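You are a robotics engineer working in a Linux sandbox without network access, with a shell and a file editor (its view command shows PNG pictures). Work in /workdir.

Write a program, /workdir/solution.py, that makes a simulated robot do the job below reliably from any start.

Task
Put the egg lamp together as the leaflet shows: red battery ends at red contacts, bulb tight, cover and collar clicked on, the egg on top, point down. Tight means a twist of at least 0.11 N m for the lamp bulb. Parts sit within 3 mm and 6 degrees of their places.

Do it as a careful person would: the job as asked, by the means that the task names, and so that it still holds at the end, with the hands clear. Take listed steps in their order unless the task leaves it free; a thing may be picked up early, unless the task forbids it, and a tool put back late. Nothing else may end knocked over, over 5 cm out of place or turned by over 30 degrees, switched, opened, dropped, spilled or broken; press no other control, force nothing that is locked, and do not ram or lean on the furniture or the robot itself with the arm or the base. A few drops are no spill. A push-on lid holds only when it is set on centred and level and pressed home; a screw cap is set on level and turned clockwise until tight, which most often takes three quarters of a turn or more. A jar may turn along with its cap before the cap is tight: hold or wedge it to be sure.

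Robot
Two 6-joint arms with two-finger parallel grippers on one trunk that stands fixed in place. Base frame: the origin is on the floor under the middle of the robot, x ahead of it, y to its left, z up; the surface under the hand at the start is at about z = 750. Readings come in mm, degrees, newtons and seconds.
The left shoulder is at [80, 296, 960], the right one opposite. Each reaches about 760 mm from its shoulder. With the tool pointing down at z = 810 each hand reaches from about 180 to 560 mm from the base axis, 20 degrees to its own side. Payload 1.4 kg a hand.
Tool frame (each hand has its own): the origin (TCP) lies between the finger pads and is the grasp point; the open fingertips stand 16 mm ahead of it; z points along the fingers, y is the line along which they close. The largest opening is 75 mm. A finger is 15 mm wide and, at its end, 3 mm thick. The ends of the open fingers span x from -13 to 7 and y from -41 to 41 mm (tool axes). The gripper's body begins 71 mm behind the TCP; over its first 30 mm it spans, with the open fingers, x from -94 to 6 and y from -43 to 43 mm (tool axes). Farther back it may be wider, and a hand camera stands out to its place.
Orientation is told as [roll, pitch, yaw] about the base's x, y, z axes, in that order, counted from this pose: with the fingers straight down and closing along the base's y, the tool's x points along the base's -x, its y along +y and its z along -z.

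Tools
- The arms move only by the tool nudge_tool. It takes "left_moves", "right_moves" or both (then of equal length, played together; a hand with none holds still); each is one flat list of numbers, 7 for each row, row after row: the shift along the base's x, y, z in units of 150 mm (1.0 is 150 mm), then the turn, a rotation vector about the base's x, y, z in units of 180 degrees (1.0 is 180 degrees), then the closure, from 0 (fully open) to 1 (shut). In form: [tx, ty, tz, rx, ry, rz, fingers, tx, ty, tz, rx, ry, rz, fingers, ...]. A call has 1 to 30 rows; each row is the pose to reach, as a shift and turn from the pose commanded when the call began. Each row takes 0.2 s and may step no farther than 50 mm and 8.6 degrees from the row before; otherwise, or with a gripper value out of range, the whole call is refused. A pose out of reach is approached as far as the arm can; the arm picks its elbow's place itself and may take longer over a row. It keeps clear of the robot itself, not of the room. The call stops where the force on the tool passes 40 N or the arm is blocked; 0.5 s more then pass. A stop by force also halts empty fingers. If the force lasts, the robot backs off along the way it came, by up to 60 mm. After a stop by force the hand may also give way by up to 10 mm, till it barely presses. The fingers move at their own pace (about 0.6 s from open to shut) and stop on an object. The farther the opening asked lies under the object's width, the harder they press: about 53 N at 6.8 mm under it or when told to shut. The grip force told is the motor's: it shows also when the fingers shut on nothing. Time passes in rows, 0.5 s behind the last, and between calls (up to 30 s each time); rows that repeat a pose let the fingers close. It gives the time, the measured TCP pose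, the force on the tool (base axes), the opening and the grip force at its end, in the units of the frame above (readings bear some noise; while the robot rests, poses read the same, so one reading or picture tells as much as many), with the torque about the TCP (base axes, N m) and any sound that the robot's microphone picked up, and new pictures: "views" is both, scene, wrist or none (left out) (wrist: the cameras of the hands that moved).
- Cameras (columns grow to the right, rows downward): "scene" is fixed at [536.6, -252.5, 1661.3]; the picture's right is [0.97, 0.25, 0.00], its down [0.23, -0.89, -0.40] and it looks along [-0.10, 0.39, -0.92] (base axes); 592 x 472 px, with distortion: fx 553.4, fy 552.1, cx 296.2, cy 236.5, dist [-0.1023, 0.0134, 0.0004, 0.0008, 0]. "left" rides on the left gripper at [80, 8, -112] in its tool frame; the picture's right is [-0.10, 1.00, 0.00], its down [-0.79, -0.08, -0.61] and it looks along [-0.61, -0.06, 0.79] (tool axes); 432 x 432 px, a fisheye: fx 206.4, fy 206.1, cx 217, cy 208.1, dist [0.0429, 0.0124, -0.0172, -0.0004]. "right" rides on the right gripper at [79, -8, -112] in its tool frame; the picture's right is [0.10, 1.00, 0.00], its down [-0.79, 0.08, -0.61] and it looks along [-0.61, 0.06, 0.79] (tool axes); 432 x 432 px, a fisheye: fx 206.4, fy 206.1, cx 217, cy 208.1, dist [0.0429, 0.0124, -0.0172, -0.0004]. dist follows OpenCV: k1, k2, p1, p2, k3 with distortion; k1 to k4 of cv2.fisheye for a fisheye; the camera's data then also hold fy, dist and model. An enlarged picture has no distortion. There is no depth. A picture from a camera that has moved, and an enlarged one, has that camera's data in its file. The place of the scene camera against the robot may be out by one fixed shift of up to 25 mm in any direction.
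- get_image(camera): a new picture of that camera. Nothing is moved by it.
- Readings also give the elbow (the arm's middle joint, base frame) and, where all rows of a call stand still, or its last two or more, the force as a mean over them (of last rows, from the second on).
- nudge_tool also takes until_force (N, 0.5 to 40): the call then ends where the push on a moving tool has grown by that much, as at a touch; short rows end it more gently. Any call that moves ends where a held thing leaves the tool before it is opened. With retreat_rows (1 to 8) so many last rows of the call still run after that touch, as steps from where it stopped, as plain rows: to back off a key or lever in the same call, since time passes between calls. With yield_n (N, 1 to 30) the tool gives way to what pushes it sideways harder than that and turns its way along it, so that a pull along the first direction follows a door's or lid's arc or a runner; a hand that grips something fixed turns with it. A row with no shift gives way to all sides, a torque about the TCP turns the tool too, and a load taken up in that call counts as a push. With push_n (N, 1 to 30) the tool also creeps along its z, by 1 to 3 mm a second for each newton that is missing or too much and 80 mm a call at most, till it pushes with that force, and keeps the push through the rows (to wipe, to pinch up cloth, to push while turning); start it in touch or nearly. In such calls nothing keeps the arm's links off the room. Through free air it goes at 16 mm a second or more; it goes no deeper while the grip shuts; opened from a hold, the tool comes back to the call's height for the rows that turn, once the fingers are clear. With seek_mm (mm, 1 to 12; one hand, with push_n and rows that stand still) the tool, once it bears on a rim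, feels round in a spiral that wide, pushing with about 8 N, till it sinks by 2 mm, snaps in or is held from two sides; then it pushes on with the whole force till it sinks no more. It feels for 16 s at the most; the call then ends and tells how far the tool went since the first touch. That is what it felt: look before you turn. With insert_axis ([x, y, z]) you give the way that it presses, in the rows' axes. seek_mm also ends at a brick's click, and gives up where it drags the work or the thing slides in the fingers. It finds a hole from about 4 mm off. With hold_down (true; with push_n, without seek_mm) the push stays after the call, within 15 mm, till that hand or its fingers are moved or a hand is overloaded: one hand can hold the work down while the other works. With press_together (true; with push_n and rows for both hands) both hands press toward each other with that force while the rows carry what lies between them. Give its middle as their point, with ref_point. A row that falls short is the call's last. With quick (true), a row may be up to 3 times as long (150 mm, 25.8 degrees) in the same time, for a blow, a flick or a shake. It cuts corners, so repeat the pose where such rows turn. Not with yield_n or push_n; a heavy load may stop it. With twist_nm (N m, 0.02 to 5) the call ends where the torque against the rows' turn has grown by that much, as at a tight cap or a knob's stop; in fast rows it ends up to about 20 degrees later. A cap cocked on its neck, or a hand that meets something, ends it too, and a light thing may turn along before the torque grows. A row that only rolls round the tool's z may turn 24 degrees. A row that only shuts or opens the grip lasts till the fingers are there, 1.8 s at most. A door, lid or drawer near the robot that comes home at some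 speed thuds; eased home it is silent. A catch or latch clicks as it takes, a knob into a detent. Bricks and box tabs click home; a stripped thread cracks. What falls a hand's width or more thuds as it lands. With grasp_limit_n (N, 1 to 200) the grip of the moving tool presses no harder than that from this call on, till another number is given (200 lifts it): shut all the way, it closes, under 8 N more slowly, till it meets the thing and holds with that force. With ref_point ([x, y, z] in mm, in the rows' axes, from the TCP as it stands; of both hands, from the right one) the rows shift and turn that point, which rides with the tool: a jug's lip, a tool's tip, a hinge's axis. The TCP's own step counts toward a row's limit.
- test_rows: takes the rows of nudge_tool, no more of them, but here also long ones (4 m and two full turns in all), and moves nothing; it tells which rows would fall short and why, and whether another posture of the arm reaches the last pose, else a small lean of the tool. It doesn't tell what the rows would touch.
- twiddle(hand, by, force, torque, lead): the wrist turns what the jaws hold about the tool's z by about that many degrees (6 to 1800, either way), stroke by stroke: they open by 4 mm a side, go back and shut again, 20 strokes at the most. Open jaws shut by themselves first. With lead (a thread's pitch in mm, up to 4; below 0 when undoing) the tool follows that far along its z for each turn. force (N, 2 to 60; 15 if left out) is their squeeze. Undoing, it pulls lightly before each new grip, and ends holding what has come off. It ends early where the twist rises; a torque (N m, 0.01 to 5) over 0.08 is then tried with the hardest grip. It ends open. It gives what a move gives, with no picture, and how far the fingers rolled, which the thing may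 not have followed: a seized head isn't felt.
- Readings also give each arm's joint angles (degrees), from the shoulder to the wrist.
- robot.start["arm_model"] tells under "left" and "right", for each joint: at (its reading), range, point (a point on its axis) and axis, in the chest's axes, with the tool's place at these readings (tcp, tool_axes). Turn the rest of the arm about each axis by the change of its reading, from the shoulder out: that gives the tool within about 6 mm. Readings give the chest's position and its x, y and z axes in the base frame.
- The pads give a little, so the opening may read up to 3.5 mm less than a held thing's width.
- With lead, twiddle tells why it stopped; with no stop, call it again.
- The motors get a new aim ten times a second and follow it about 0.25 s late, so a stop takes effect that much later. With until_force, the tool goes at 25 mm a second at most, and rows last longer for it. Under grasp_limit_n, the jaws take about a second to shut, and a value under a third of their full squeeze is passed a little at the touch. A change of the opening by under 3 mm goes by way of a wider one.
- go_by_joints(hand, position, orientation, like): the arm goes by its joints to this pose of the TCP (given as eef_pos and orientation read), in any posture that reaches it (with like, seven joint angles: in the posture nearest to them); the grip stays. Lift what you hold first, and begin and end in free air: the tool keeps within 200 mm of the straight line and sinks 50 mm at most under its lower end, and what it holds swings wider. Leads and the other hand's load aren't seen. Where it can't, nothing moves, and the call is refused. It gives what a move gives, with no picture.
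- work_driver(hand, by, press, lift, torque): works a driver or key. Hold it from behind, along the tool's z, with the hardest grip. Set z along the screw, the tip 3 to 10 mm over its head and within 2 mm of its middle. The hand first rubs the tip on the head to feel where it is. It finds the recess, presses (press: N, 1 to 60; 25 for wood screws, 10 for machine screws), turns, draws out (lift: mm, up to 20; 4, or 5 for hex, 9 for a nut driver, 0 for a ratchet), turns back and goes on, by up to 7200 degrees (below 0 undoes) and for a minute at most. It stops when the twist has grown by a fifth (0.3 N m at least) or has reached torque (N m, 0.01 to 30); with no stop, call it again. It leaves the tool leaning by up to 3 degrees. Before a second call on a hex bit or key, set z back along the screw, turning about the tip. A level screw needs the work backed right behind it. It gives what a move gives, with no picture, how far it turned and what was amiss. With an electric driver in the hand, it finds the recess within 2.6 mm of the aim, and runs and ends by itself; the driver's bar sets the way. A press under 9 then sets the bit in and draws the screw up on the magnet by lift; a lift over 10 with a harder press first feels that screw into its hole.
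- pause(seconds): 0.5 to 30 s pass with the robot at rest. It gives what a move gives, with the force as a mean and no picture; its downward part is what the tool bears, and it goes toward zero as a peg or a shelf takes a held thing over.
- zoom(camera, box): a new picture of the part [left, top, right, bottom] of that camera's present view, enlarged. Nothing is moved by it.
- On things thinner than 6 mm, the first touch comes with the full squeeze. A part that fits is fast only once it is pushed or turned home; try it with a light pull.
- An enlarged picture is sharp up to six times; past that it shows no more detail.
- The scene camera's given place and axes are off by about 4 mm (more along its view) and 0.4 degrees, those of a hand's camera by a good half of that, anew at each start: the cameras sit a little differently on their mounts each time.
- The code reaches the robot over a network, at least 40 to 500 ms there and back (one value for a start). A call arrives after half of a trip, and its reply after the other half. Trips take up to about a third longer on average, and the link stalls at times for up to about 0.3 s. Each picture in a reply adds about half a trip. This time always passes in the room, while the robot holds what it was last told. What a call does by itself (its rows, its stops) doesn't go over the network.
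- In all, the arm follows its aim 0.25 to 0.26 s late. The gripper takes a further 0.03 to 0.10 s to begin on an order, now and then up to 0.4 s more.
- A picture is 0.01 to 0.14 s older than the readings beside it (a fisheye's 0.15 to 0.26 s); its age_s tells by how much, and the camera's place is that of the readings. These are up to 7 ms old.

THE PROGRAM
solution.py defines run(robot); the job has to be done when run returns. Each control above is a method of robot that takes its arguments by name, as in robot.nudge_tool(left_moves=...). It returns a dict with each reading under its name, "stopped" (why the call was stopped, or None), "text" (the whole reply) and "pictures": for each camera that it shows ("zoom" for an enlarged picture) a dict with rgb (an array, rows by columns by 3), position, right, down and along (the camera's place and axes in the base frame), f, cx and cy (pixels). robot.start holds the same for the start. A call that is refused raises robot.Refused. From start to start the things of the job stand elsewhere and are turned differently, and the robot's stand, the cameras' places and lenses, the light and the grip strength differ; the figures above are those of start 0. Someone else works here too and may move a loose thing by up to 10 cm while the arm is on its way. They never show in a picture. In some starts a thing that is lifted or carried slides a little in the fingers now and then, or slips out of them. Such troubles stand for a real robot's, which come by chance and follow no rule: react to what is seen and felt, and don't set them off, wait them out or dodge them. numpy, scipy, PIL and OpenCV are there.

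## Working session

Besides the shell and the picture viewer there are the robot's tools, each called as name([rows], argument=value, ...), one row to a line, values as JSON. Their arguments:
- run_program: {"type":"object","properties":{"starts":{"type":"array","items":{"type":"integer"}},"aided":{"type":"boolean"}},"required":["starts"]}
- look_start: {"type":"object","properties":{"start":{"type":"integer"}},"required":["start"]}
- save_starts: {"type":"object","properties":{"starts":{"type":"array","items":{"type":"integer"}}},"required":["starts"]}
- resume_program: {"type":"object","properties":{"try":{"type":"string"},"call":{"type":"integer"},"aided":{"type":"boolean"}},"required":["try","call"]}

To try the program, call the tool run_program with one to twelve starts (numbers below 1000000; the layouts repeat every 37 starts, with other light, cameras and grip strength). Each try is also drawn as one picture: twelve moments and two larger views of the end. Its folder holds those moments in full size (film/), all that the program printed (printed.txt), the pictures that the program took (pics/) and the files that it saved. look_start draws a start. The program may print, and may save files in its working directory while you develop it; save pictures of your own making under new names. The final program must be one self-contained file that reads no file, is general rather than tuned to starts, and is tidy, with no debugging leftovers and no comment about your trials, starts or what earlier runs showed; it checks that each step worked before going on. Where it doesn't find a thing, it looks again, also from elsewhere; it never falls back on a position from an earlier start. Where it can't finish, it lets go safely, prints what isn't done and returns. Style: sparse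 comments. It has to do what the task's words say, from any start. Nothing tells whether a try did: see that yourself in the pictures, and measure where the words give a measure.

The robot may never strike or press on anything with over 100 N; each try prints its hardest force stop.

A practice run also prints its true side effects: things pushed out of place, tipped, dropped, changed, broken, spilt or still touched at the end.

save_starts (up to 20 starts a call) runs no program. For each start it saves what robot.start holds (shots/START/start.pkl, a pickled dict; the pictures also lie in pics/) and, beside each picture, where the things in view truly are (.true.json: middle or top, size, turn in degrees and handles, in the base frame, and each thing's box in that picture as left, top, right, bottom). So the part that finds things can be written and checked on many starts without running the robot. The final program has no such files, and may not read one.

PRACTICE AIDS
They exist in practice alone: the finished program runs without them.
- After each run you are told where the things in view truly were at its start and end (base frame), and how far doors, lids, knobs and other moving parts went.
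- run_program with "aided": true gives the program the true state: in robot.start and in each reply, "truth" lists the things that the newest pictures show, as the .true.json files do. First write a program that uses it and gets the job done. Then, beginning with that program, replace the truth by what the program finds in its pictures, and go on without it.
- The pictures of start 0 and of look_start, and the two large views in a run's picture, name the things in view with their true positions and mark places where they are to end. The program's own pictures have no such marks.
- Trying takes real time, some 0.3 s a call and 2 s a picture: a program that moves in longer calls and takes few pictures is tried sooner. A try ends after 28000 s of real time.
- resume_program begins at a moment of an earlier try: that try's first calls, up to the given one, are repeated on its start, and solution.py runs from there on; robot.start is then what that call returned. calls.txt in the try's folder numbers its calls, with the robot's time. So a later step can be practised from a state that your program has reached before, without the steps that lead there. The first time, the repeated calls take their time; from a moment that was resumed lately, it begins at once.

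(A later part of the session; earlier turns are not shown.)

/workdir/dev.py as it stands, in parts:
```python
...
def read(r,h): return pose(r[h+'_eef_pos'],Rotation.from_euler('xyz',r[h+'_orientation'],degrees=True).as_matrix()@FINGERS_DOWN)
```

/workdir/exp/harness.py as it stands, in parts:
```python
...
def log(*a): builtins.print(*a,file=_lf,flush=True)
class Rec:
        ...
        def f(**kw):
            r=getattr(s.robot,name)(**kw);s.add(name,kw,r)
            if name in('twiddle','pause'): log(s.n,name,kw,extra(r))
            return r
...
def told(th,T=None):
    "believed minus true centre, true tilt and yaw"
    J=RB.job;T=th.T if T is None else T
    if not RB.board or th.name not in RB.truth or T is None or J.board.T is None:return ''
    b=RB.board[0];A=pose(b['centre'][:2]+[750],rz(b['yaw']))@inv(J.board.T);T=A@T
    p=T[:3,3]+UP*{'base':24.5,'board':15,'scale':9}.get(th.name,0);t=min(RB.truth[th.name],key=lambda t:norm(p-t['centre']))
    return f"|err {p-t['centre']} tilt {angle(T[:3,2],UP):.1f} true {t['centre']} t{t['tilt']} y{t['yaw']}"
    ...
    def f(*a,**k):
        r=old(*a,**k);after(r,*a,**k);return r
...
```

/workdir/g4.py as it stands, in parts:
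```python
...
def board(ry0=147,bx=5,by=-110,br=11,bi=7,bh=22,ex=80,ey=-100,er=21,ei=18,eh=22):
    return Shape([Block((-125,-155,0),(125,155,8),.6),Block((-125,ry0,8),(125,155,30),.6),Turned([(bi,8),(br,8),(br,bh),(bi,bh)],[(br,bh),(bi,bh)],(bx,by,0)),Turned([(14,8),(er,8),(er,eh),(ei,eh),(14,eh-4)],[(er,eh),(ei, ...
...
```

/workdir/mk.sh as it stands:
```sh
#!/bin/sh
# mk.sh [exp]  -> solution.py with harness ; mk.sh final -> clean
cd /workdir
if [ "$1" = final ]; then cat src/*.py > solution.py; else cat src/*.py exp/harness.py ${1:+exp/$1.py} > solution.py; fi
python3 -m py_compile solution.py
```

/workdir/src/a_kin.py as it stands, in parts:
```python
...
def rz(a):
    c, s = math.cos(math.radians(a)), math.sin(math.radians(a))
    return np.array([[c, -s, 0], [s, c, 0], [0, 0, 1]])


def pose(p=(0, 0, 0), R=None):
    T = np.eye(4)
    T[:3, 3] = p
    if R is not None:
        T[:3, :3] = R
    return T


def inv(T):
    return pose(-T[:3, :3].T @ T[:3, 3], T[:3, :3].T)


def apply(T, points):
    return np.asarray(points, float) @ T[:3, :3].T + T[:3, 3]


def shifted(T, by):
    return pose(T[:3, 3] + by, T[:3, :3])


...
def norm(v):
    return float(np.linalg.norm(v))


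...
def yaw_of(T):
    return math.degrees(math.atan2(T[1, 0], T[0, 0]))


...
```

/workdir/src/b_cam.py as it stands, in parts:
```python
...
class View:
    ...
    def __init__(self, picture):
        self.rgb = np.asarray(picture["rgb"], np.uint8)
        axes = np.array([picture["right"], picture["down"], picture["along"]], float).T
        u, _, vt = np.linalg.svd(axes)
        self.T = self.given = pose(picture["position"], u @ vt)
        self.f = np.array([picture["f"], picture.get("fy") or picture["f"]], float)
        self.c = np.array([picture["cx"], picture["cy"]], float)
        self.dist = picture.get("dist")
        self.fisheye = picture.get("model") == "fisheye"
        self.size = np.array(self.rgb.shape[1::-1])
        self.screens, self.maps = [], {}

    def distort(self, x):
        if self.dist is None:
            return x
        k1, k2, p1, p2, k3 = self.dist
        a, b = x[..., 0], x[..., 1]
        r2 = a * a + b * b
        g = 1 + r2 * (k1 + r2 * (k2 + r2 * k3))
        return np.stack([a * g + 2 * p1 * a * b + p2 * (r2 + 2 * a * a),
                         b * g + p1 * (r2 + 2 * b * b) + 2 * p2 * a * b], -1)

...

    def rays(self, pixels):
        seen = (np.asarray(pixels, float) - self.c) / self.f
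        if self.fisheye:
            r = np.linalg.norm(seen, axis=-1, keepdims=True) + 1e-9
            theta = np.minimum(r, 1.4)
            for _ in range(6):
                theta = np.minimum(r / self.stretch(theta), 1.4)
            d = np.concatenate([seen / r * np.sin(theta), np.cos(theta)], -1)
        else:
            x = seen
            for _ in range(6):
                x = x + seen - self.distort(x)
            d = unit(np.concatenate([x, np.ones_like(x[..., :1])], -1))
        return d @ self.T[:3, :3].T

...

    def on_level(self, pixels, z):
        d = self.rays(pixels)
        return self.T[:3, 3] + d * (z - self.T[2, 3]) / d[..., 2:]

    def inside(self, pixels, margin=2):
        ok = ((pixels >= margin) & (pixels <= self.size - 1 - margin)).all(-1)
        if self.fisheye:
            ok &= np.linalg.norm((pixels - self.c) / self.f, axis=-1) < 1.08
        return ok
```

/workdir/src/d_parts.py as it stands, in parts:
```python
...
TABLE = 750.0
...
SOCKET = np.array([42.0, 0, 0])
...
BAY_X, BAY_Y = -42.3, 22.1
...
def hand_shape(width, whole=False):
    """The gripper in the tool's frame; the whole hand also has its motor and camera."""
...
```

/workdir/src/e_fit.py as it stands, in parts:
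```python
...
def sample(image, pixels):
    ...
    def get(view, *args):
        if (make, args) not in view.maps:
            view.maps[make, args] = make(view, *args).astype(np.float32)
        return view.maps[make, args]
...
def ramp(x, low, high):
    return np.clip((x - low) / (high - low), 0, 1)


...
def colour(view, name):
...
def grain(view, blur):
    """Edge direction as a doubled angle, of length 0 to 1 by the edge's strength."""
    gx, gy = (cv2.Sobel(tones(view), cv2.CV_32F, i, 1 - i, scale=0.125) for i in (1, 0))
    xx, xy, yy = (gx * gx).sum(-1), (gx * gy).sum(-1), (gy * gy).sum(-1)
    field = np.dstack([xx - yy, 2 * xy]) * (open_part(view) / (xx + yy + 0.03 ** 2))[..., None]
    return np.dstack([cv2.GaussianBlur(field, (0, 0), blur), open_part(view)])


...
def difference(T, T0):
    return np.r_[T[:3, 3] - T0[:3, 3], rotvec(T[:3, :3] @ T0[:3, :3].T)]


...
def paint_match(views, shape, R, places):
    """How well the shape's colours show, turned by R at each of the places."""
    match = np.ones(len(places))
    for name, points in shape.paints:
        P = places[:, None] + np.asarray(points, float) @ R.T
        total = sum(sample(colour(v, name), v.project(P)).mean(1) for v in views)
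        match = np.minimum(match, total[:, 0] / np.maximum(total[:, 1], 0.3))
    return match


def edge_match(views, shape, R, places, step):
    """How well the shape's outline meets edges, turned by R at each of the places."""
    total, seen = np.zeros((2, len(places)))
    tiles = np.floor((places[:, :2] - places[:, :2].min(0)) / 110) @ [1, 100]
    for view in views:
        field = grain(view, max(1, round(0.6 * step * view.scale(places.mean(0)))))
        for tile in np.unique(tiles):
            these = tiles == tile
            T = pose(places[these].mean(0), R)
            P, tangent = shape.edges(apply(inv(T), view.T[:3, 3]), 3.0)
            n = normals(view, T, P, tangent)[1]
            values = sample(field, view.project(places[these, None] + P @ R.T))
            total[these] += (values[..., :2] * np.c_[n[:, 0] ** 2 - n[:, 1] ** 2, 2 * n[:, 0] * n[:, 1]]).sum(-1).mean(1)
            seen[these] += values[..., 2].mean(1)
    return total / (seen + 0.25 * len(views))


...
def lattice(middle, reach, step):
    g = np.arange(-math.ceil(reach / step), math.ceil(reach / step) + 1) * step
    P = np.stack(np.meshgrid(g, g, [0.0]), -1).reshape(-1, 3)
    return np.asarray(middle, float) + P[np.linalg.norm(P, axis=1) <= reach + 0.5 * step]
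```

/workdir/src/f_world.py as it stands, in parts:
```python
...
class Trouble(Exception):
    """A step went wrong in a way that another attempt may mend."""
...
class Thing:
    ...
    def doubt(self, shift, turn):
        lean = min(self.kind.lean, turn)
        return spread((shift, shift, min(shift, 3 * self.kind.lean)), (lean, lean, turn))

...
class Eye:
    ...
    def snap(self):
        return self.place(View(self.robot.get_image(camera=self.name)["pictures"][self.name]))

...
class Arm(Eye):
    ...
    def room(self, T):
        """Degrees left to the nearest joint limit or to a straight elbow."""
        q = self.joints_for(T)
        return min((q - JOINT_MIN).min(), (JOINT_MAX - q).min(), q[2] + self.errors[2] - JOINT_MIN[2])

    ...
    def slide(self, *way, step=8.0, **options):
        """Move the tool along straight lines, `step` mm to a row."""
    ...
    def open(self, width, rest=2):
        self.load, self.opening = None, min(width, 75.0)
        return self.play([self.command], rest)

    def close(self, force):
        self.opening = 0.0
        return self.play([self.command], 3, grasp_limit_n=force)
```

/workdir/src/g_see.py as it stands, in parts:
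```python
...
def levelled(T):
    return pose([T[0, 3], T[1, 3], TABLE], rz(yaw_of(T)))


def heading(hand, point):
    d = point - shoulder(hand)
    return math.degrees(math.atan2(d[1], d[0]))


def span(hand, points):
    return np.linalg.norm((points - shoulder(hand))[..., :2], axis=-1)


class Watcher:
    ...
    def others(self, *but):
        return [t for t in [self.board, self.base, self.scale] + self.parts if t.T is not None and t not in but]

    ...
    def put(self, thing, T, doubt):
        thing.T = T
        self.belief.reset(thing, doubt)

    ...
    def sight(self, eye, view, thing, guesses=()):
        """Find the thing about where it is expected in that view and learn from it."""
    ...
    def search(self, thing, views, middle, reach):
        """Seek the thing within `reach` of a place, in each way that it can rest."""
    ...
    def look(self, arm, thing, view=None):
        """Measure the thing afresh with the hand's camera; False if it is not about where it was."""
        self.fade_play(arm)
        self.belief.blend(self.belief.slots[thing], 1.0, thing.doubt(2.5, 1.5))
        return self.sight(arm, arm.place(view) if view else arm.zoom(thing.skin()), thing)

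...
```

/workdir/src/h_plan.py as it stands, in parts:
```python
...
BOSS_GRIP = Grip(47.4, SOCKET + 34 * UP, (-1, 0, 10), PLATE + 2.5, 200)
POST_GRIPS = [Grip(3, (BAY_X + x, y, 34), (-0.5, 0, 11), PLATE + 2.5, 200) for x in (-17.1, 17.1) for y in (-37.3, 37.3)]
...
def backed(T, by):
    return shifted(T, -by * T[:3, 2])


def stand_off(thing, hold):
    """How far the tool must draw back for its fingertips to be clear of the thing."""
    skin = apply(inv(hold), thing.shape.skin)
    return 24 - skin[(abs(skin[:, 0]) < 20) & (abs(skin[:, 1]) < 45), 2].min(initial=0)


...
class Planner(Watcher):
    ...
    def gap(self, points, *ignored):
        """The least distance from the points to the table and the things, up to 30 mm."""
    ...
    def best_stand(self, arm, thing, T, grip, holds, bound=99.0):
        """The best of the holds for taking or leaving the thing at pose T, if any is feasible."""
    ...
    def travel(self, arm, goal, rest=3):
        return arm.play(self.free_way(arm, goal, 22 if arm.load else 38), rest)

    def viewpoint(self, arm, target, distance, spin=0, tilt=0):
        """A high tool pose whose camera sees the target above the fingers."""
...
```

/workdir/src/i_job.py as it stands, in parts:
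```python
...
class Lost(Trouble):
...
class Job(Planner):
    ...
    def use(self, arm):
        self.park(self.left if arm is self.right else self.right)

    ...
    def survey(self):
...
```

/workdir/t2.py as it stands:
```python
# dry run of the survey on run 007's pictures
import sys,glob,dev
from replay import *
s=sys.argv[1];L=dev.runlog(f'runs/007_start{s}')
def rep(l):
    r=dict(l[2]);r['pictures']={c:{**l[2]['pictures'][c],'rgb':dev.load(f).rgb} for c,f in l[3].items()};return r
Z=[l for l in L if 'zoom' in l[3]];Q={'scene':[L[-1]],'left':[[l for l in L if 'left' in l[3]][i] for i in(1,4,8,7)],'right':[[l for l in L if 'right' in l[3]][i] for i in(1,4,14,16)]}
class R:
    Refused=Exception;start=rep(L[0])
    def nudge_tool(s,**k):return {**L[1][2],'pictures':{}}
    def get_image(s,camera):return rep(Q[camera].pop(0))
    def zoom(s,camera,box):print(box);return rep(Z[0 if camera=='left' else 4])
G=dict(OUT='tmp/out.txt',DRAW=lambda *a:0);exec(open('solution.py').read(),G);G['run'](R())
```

```bash
cd /workdir; python3 - <<'E'
s=open('src/b_cam.py').read()
a=s.index("    def distort(self");b=s.index("    def rays(self")
s=s[:a]+'''    def distort(self, a, b):
        if self.dist is None:
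            return a, b
        k1, k2, p1, p2, k3 = self.dist
        r2 = a * a + b * b
        g = 1 + r2 * (k1 + r2 * (k2 + r2 * k3))
        return a * g + 2 * p1 * a * b + p2 * (r2 + 2 * a * a), b * g + p1 * (r2 + 2 * b * b) + 2 * p2 * a * b

    def stretch(self, theta):
        k, t = self.dist, theta * theta
        return 1 + t * (k[0] + t * (k[1] + t * (k[2] + t * k[3])))

    def project(self, points):
        back = inv(self.T).astype(points.dtype)
        x, y, z = back[:3, :3] @ points.reshape(-1, 3).T + back[:3, 3:]
        if self.fisheye:
            r = np.sqrt(x * x + y * y) + 1e-6
            theta = np.minimum(np.arctan2(r, z), 1.45)
            gain = theta * self.stretch(theta) / r
            x, y = x * gain, y * gain
        else:
            z = np.maximum(z, 1.0)
            x, y = self.distort(np.clip(x / z, -3, 3), np.clip(y / z, -3, 3))
        (fx, fy), (cx, cy) = self.f.tolist(), self.c.tolist()
        return np.stack([x * fx + cx, y * fy + cy], -1).reshape(points.shape[:-1] + (2,))

'''+s[b:]
s=s.replace("x = x + seen - self.distort(x)","x = x + seen - np.stack(self.distort(x[..., 0], x[..., 1]), -1)")
s=s.replace('self.dist = picture.get("dist")','self.dist = None if picture.get("dist") is None else [float(k) for k in picture["dist"]]')
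a=s.index("    def on_level");b=s.index("    def inside")
s=s[:a]+s[b:]
open('src/b_cam.py','w').write(s)
s=open('src/e_fit.py').read()
s=s.replace('''        P = places[:, None] + np.asarray(points, float) @ R.T
        total = sum(sample(colour(v, name), v.project(P)).mean(1) for v in views)''','''        P = np.float32(np.asarray(points) @ R.T)[:, None] + np.float32(places)
        total = sum(sample(colour(v, name), v.project(P)).mean(0) for v in views)''')
s=s.replace('''            values = sample(field, view.project(places[these, None] + P @ R.T))
            total[these] += (values[..., :2] * np.c_[n[:, 0] ** 2 - n[:, 1] ** 2, 2 * n[:, 0] * n[:, 1]]).sum(-1).mean(1)
            seen[these] += values[..., 2].mean(1)''','''            values = sample(field, view.project(np.float32(P @ R.T)[:, None] + np.float32(places[these])))
            total[these] += ((n[:, 0] ** 2 - n[:, 1] ** 2) @ values[..., 0] + 2 * n[:, 0] * n[:, 1] @ values[..., 1]) / len(P)
            seen[these] += values[..., 2].mean(0)''')
s=s.replace('''    for view in views:
        field = grain(''','''    for view in views:
        if not view.inside(view.project(places[::7]), -40).any():
            continue
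        field = grain(''')
open('src/e_fit.py','w').write(s)
E
cat >> src/i_job.py <<'E'

    def settle(self, arm, T, within=0.6, tries=3):
        """Bring the tool to a nearby pose, making up for the joints' friction."""
        for _ in range(tries):
            d = difference(T, arm.T)
            if norm(d[:3]) < within and norm(d[3:]) < 2 * within:
                break
            arm.command = arm.reading
            arm.slide(T, step=4, rest=3)

    def take(self, arm, thing, grip, stand):
        """Close the fingers on the thing, following it by sight."""
        self.use(arm)
        planned, back = thing.T, stand_off(thing, stand.hold)
        arm.opening = stand.opening
        self.travel(arm, backed(thing.T @ stand.hold, back))
        if not self.look(arm, thing):
            raise Lost(thing)
        moved = difference(thing.T, planned)
        if norm(moved[:3]) > 8 or norm(moved[3:]) > 10:
            raise Trouble("the %s has moved" % thing.name)
        T = thing.T @ stand.hold
        arm.slide(backed(T, back - 4), backed(T, back - 5), T, step=6, rest=3)
        if not self.look(arm, thing):
            raise Lost(thing)
        self.settle(arm, thing.T @ stand.hold, 1.0)
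        arm.close(grip.force)
        if not -5 < arm.width - grip.width < 3:
            raise Trouble("the fingers missed the %s" % thing.name)
        arm.load, arm.grasp = thing, inv(stand.hold)

    def release(self, arm, opening):
        thing, hold = arm.load, inv(arm.grasp)
        arm.command = arm.reading
        self.put(thing, arm.T @ arm.grasp, thing.doubt(1, 2))
        arm.open(opening)
        arm.slide(backed(arm.aim, stand_off(thing, hold)), step=6, rest=2)

    def base_gaps(self, places, yaws, ignored):
        """How far the base would be from the things around it and from the table's edge."""
        points = [t.skin() for t in self.others(self.base, *self.mounted, *ignored)]
        points = np.concatenate([P[P[:, 2] < TABLE + 45] for P in points] + [apply(self.table_edge, np.outer(np.arange(-200, 600, 10), [1, 0, 0]) + (0, 8, 0))])
        points = np.unique((points[:, :2] / 4).round(), axis=0) * 4
        points = points[np.linalg.norm(points - places[:, :2].mean(0), axis=1) < 330]
        local = ((points @ [1, 1j]) - (places[:, :2] @ [1, 1j])[:, None]) * np.exp(-1j * np.radians(yaws))[..., None]
        x, y = abs(local.real) - 85, abs(local.imag) - 57.5
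        gaps = (np.hypot(np.maximum(x, 0), np.maximum(y, 0)) + np.minimum(np.maximum(x, y), 0)).min(1)
        return np.minimum(gaps, apply(inv(self.table_edge), places)[:, 1] - 60)

    def base_cost(self, places, yaw):
        socket, bays = places + rz(yaw) @ SOCKET, places + rz(yaw)[:, 0] * BAY_X
        return (np.maximum(span("right", socket) - 420, 0) / 25) ** 2 + (np.maximum(span("right", bays) - 450, 0) / 50) ** 2

    def base_way(self, ignored):
        """A way over the table that brings the base within easy reach, as poses about 5 mm apart."""
        start, yaw = self.base.T[:3, 3], yaw_of(self.base.T)
        places = lattice(apply(self.board.T, (230, -130, 0)), 150, 10)
        goals = []
        for turn in range(-180, 181, 15):
            gaps = self.base_gaps(places, np.array(yaw + turn), ignored)
            costs = self.base_cost(places, yaw + turn) + abs(turn) / 60 + span("left", places) / 100 - np.minimum(gaps, 30) / 12
            goals += [(c, turn, p) for c, p in zip(costs[gaps > 12], places[gaps > 12])]
        first = self.base_gaps(start[None], np.array(yaw), ignored)[0]
        t = np.linspace(0, 1, 21)
        for _, turn, goal in sorted(goals, key=lambda g: g[0])[:150:3]:
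            ways = []
            for via in lattice((start + goal) / 2, 60, 30):
                for early, late in ((0, 1), (0, 0.5), (0.25, 0.75), (0.5, 1)):
                    P = np.outer((1 - t) ** 2, start) + np.outer(2 * t * (1 - t), via) + np.outer(t * t, goal)
                    yaws = yaw + turn * ramp(t, early, late)
                    spare = (self.base_gaps(P, yaws, ignored) - np.minimum(first - 1 + 20 * t, 6))[1:].min()
                    ways.append((min(spare, 6) - norm(via - (start + goal) / 2) / 60 - (1 - late + early), spare, P, yaws))
            _, spare, P, yaws = max(ways, key=lambda w: w[0])
            if spare > 0:
                return [pose(p, rz(a)) for p, a in zip(P, yaws)]
        raise Trouble("there is no room to draw the base nearer")

    def drag_base(self, way, grips):
        """Slide the base as far along the way as one grip allows; False if no grip reaches it."""
        arm, base, options = self.right, self.base, []
        for grip in grips:
            for hold in (hold_pose(grip, lean, spin) for lean in range(0, 60, 5) for spin in grip.spins):
                count = next((i for i, T in enumerate(way) if arm.room(backed(T @ hold, 20)) < 4 or arm.room(T @ hold) < 4), len(way))
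                stand = count > len(way) / 4 and self.best_stand(arm, base, base.T, grip, [hold])
                if stand:
                    options.append((stand.cost + 8 * (1 - count / len(way)), grip, stand, count))
        for _, grip, stand, count in sorted(options, key=lambda o: o[0]):
            skin = hand_shape(stand.opening, True).skin
            count = next((i for i, T in enumerate(way[:count]) if self.gap(apply(T @ stand.hold, skin), base) < 4), count)
            if count > len(way) / 4:
                self.take(arm, base, grip, stand)
                arm.slide(*[T @ stand.hold for T in way[1:count]], step=10, rest=2)
                self.release(arm, stand.opening)
                self.put(base, levelled(base.T), base.doubt(6, 5))
                if not self.look(arm, base, arm.snap()):
                    raise Lost(base)
                return True
        return False

    def refind(self, thing):
        """Seek a thing that has moved, first near its old place and then from other viewpoints."""
        middle = (self.board if thing.T is None else thing).T[:3, 3].copy()
        middle[2], thing.T = TABLE, None
        arm = min((self.left, self.right), key=lambda a: span(a.name, middle))
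        self.use(arm)
        views = []
        for spin, reach in ((-30, 0), (30, 150), (0, 420)):
            self.travel(arm, self.viewpoint(arm, middle, 280, spin))
            views.append(arm.snap())
            if reach and self.search(thing, views + [self.scene.snap()], middle, reach):
                return
        raise Trouble("the %s is not to be found" % thing.name)

    def draw_base_near(self):
        for _ in range(6):
            try:
                way = self.base_way([])
                now, then = (self.base_cost(T[None, :3, 3], yaw_of(T))[0] for T in (way[0], way[-1]))
                if now < then + 1:
                    return
                if not self.drag_base(way, [BOSS_GRIP]):
                    pull = -rz(heading("right", self.base.T[:3, 3]))[:, 0]
                    self.drag_base([shifted(self.base.T, pull * d) for d in range(0, 71, 10)], POST_GRIPS)
            except Lost as lost:
                self.refind(lost.thing)
E
cat > exp/e5.py <<'E'
def experiment(robot):
    j=Job(robot);j.survey()
    j.draw_base_near()
    log('base',told(j.base),span('right',apply(j.base.T,SOCKET)))
E
./mk.sh e5; export OMP_NUM_THREADS=1; time python3 t2.py 0; tail -12 tmp/out.txt | cut -c1-250
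```

```text
[135, 108, 301, 274]
[135, 108, 301, 274]
[132, 109, 298, 275]
[132, 109, 298, 275]
[346, 156, 432, 242]
[346, 155, 432, 241]
Traceback (most recent call last):
  File "<string>", line 1475, in run
  File "<string>", line 1480, in experiment
  File "<string>", line 1406, in draw_base_near
  File "<string>", line 1376, in drag_base
  File "<string>", line 1314, in take
Trouble: the fingers missed the base

36 t2/35 r 143 at [ 263.6 -387.8  977. ] q [-20   1 104  75  90   1] lag [-380.  -365.9  204.3    6.9   48.8  -36.1] F [ 1.7 -0.7  0.3] w 74.9 0.0  
41 t2/35 r 143 at [ 263.6 -387.8  977. ] q [-20   1 104  75  90   1] lag [-380.  -365.9  204.3    6.9   48.8  -36.1] F [ 1.7 -0.7  0.3] w 74.9 0.0  
42 t2/35 r 1 at [ 263.6 -387.8  977. ] q [-20   1 104  75  90   1] lag [-380.  -365.9  204.3    6.9   48.8  -36.1] F [ 1.7 -0.7  0.3] w 74.9 0.0 {'grasp_limit_n': 200} 
Traceback (most recent call last):
  File "<string>", line 1475, in run
  File "<string>", line 1480, in experiment
  File "<string>", line 1406, in draw_base_near
  File "<string>", line 1376, in drag_base
  File "<string>", line 1314, in take
Trouble: the fingers missed the base

END 42 35
real	0m35.469s
user	0m34.435s
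sys	0m0.699s
```

run_program(starts=[0,1,12,16], aided=true)

```text
start 0: the program ran to its end; ended at 105 s after 34 calls; force stops 1, the hardest at 40 N; side effects: none; picture: runs/008_start0/film.png
truly, at the start (base frame, mm): egg lamp base middle [619.0, -14.0, 774.0], turned 12.0 degrees; battery middle [261.0, 97.0, 774.0], turned -43.0 degrees; battery middle [302.0, 141.0, 774.0], turned -43.0 degrees; lamp chimney middle [482.0, 169.0, 797.0], turned 32.0 degrees; lens middle [406.0, 205.0, 769.0], turned -117.0 degrees; white duck egg middle [365.0, -34.0, 789.0], turned 70.0 degrees; battery cover middle [325.0, 260.0, 781.0], turned -49.0 degrees; lamp bulb middle [355.0, 58.0, 784.0], turned 56.0 degrees; rubber collar middle [455.0, 70.0, 769.0], turned -43.0 degrees; lamp parts board middle [400.0, 128.0, 765.0], turned -43.0 degrees; egg lamp leaflet middle [723.0, 276.0, 883.0], turned -48.0 degrees
truly, at the end (base frame, mm): egg lamp base middle [619.0, -14.0, 774.0], turned 12.0 degrees; battery middle [261.0, 97.0, 774.0], turned -43.0 degrees; battery middle [302.0, 141.0, 774.0], turned -43.0 degrees; lamp chimney middle [482.0, 169.0, 797.0], turned 32.0 degrees; lens middle [406.0, 205.0, 769.0], turned -117.0 degrees; white duck egg middle [365.0, -34.0, 789.0], turned 70.0 degrees; battery cover middle [325.0, 260.0, 781.0], turned -49.0 degrees; lamp bulb middle [355.0, 58.0, 784.0], turned 56.0 degrees; rubber collar middle [455.0, 70.0, 769.0], turned -43.0 degrees; timer dial middle [834.0, 14.0, 798.0], turned to 0.0 degrees (shut 0.0, open 355.0); kitchen timer middle [834.0, 14.0, 767.0], turned -45.0 degrees; kitchen scale middle [707.0, -240.0, 759.0], turned -45.0 degrees; lamp parts board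 middle [400.0, 128.0, 765.0], turned -43.0 degrees; egg lamp leaflet middle [723.0, 276.0, 883.0], turned -48.0 degrees
truly, parts that move: kitchen scale tare button slides from 0 (shut) to 2 (open) mm: -0 at the start, -0 to -0 on the way, -0 at the end; timer dial turns from 0 (shut) to 355 (open) degrees: 0 at the start, 0 to 0 on the way, 0 at the end; left hot plate heat dial turns from 210 (shut) to 0 (open) degrees: 210 at the start, 210 to 210 on the way, 210 at the end
d, back))
    ~~~~~~~~~~~^^^^^^^^^^^^^^^^^^^^^^^^^^^^^^^^^^^^^^^^^
  File "solution.py", line 1211, in travel
    return arm.play(self.free_way(arm, goal, 22 if arm.load else 38), rest)
           ~~~~~~~~^^^^^^^^^^^^^^^^^^^^^^^^^^^^^^^^^^^^^^^^^^^^^^^^^^^^^^^^
  File "solution.py", line 1449, in f
    r=old(*a,**k);after(r,*a,**k);return r
  File "solution.py", line 904, in play
    raise Trouble(reply["stopped"])
<run_path>.Trouble: stopped in row 9 (right hand): the force on the tool passed its limit at 40 N (the readings are from after the stop); the commanded pose is now the measured one

start 1: the program ran to its end; ended at 105 s after 34 calls; force stops 0; side effects: none; picture: runs/008_start1/film.png
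truly, at the start (base frame, mm): egg lamp base middle [642.0, -62.0, 774.0], turned -142.0 degrees; battery middle [262.0, 91.0, 774.0], turned -46.0 degrees; battery middle [305.0, 133.0, 774.0], turned -46.0 degrees; lamp chimney middle [471.0, 209.0, 797.0], turned -40.0 degrees; lens middle [390.0, 56.0, 769.0], turned 121.0 degrees; white duck egg middle [352.0, -34.0, 789.0], turned 100.0 degrees; battery cover middle [396.0, 268.0, 784.0], turned -156.0 degrees; lamp bulb middle [326.0, 35.0, 784.0], turned -46.0 degrees; rubber collar middle [502.0, 114.0, 769.0], turned 169.0 degrees; lamp parts board middle [402.0, 116.0, 765.0], turned -46.0 degrees; egg lamp leaflet middle [689.0, 287.0, 883.0], turned -41.0 degrees
truly, at the end (base frame, mm): egg lamp base middle [503.0, -107.0, 774.0], turned -139.0 degrees; battery middle [262.0, 91.0, 774.0], turned -46.0 degrees; battery middle [305.0, 133.0, 774.0], turned -46.0 degrees; lamp chimney middle [471.0, 209.0, 797.0], turned -40.0 degrees; lens middle [390.0, 56.0, 769.0], turned 121.0 degrees; white duck egg middle [352.0, -34.0, 789.0], turned 100.0 degrees; battery cover middle [396.0, 268.0, 784.0], turned -156.0 degrees; lamp bulb middle [326.0, 35.0, 784.0], turned -46.0 degrees; rubber collar middle [502.0, 114.0, 769.0], turned 169.0 degrees; lamp parts board middle [402.0, 116.0, 765.0], turned -46.0 degrees; kitchen scale middle [707.0, -240.0, 759.0], turned -45.0 degrees; kitchen scale tare button middle [685.0, -340.0, 769.0], slid to -0.0 (shut 0.0, open 2.0); partly peeled egg middle [158.0, 807.0, 884.0], turned 32.0 degrees; boiled egg middle [185.0, 817.0, 848.0], turned 152.0 degrees; wide aluminium pot middle [115.0, 805.0, 838.0], turned -45.0 degrees; boiled egg middle [32.0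, 777.0, 850.0], turned 30.0 degrees
truly, parts that move: timer dial turns from 0 (shut) to 355 (open) degrees: 0 at the start, 0 to 0 on the way, 0 at the end; kitchen scale tare button slides from 0 (shut) to 2 (open) mm: -0 at the start, -0 to -0 on the way, -0 at the end

start 12: the program ran to its end; ended at 220 s after 87 calls; force stops 0; side effects: candler base is still touched; picture: runs/008_start12/film.png
truly, at the start (base frame, mm): egg lamp base middle [708.0, -8.0, 774.0], turned 34.0 degrees; battery middle [356.0, 108.0, 774.0], turned -45.0 degrees; battery middle [398.0, 150.0, 774.0], turned -45.0 degrees; lamp chimney middle [583.0, 147.0, 797.0], turned -50.0 degrees; lens middle [484.0, 117.0, 769.0], turned -45.0 degrees; white duck egg middle [525.0, 1.0, 789.0], turned -124.0 degrees; battery cover middle [346.0, 309.0, 776.0], turned 124.0 degrees; lamp bulb middle [438.0, 67.0, 784.0], turned -10.0 degrees; rubber collar middle [548.0, 74.0, 769.0], turned -45.0 degrees; lamp parts board middle [495.0, 134.0, 765.0], turned -45.0 degrees
truly, at the end (base frame, mm): egg lamp base middle [617.0, -103.0, 774.0], turned -144.0 degrees; battery middle [356.0, 108.0, 774.0], turned -45.0 degrees; battery middle [398.0, 150.0, 774.0], turned -45.0 degrees; lamp chimney middle [583.0, 147.0, 797.0], turned -50.0 degrees; lens middle [484.0, 117.0, 769.0], turned -45.0 degrees; white duck egg middle [525.0, 1.0, 789.0], turned -124.0 degrees; battery cover middle [346.0, 309.0, 776.0], turned 124.0 degrees; lamp bulb middle [438.0, 67.0, 784.0], turned -10.0 degrees; rubber collar middle [548.0, 74.0, 769.0], turned -45.0 degrees; kitchen scale middle [813.0, -205.0, 759.0], turned -45.0 degrees; kitchen scale tare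 button middle [791.0, -305.0, 769.0], slid to -0.0 (shut 0.0, open 2.0); lamp parts board middle [495.0, 134.0, 765.0], turned -45.0 degrees; boiled egg middle [236.0, 725.0, 851.0], turned -171.0 degrees; boiled egg middle [290.0, 742.0, 847.0], turned 60.0 degrees; boiled egg middle [217.0, 763.0, 857.0], turned -151.0 degrees; boiled egg middle [260.0, 774.0, 857.0], turned 115.0 degrees
truly, parts that move: timer dial turns from 0 (shut) to 355 (open) degrees: 0 at the start, 0 to 0 on the way, 0 at the end; kitchen scale tare button slides from 0 (shut) to 2 (open) mm: -0 at the start, -0 to -0 on the way, -0 at the end
()
    ~~~~~~~~~~~~~~~~^^
  File "solution.py", line 1406, in draw_base_near
    if not self.drag_base(way, [BOSS_GRIP]):
           ~~~~~~~~~~~~~~^^^^^^^^^^^^^^^^^^
  File "solution.py", line 1378, in drag_base
    self.release(arm, stand.opening)
    ~~~~~~~~~~~~^^^^^^^^^^^^^^^^^^^^
  File "solution.py", line 1322, in release
    arm.slide(backed(arm.aim, stand_off(thing, hold)), step=6, rest=2)
    ~~~~~~~~~^^^^^^^^^^^^^^^^^^^^^^^^^^^^^^^^^^^^^^^^^^^^^^^^^^^^^^^^^
  File "solution.py", line 918, in slide
    raise Trouble("a pose is out of reach")
<run_path>.Trouble: a pose is out of reach

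start 16: the program ran to its end; ended at 214 s after 92 calls; force stops 0; side effects: none; picture: runs/008_start16/film.png
truly, at the start (base frame, mm): egg lamp base middle [602.0, -1.0, 774.0], turned 71.0 degrees; battery middle [283.0, 144.0, 774.0], turned -36.0 degrees; battery middle [319.0, 193.0, 774.0], turned -36.0 degrees; lamp chimney middle [541.0, 235.0, 797.0], turned 177.0 degrees; lens middle [473.0, 286.0, 769.0], turned 139.0 degrees; white duck egg middle [422.0, 64.0, 790.0], turned -36.0 degrees; battery cover middle [363.0, 358.0, 782.0], turned 122.0 degrees; lamp bulb middle [331.0, 88.0, 784.0], turned 4.0 degrees; rubber collar middle [478.0, 141.0, 769.0], turned -36.0 degrees; lamp parts board middle [417.0, 192.0, 765.0], turned -36.0 degrees; egg lamp leaflet middle [744.0, 378.0, 883.0], turned -46.0 degrees
truly, at the end (base frame, mm): egg lamp base middle [520.0, -55.0, 774.0], turned 140.0 degrees; battery middle [283.0, 144.0, 774.0], turned -36.0 degrees; battery middle [319.0, 193.0, 774.0], turned -36.0 degrees; lamp chimney middle [541.0, 235.0, 797.0], turned 177.0 degrees; lens middle [473.0, 286.0, 769.0], turned 139.0 degrees; white duck egg middle [422.0, 64.0, 790.0], turned -36.0 degrees; battery cover middle [363.0, 358.0, 782.0], turned 122.0 degrees; lamp bulb middle [331.0, 88.0, 784.0], turned 4.0 degrees; rubber collar middle [478.0, 141.0, 769.0], turned -36.0 degrees; lamp parts board middle [417.0, 192.0, 765.0], turned -36.0 degrees; kitchen scale middle [743.0, -134.0, 759.0], turned -45.0 degrees; kitchen scale tare button middle [721.0, -234.0, 769.0], slid to -0.0 (shut 0.0, open 2.0); timer dial middle [870.0, 121.0, 798.0], turned to 0.0 degrees (shut 0.0, open 355.0); kitchen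 timer middle [870.0, 121.0, 767.0], turned -45.0 degrees
truly, parts that move: kitchen scale tare button slides from 0 (shut) to 2 (open) mm: -0 at the start, -0 to -0 on the way, -0 at the end; timer dial turns from 0 (shut) to 355 (open) degrees: 0 at the start, 0 to 0 on the way, 0 at the end
```

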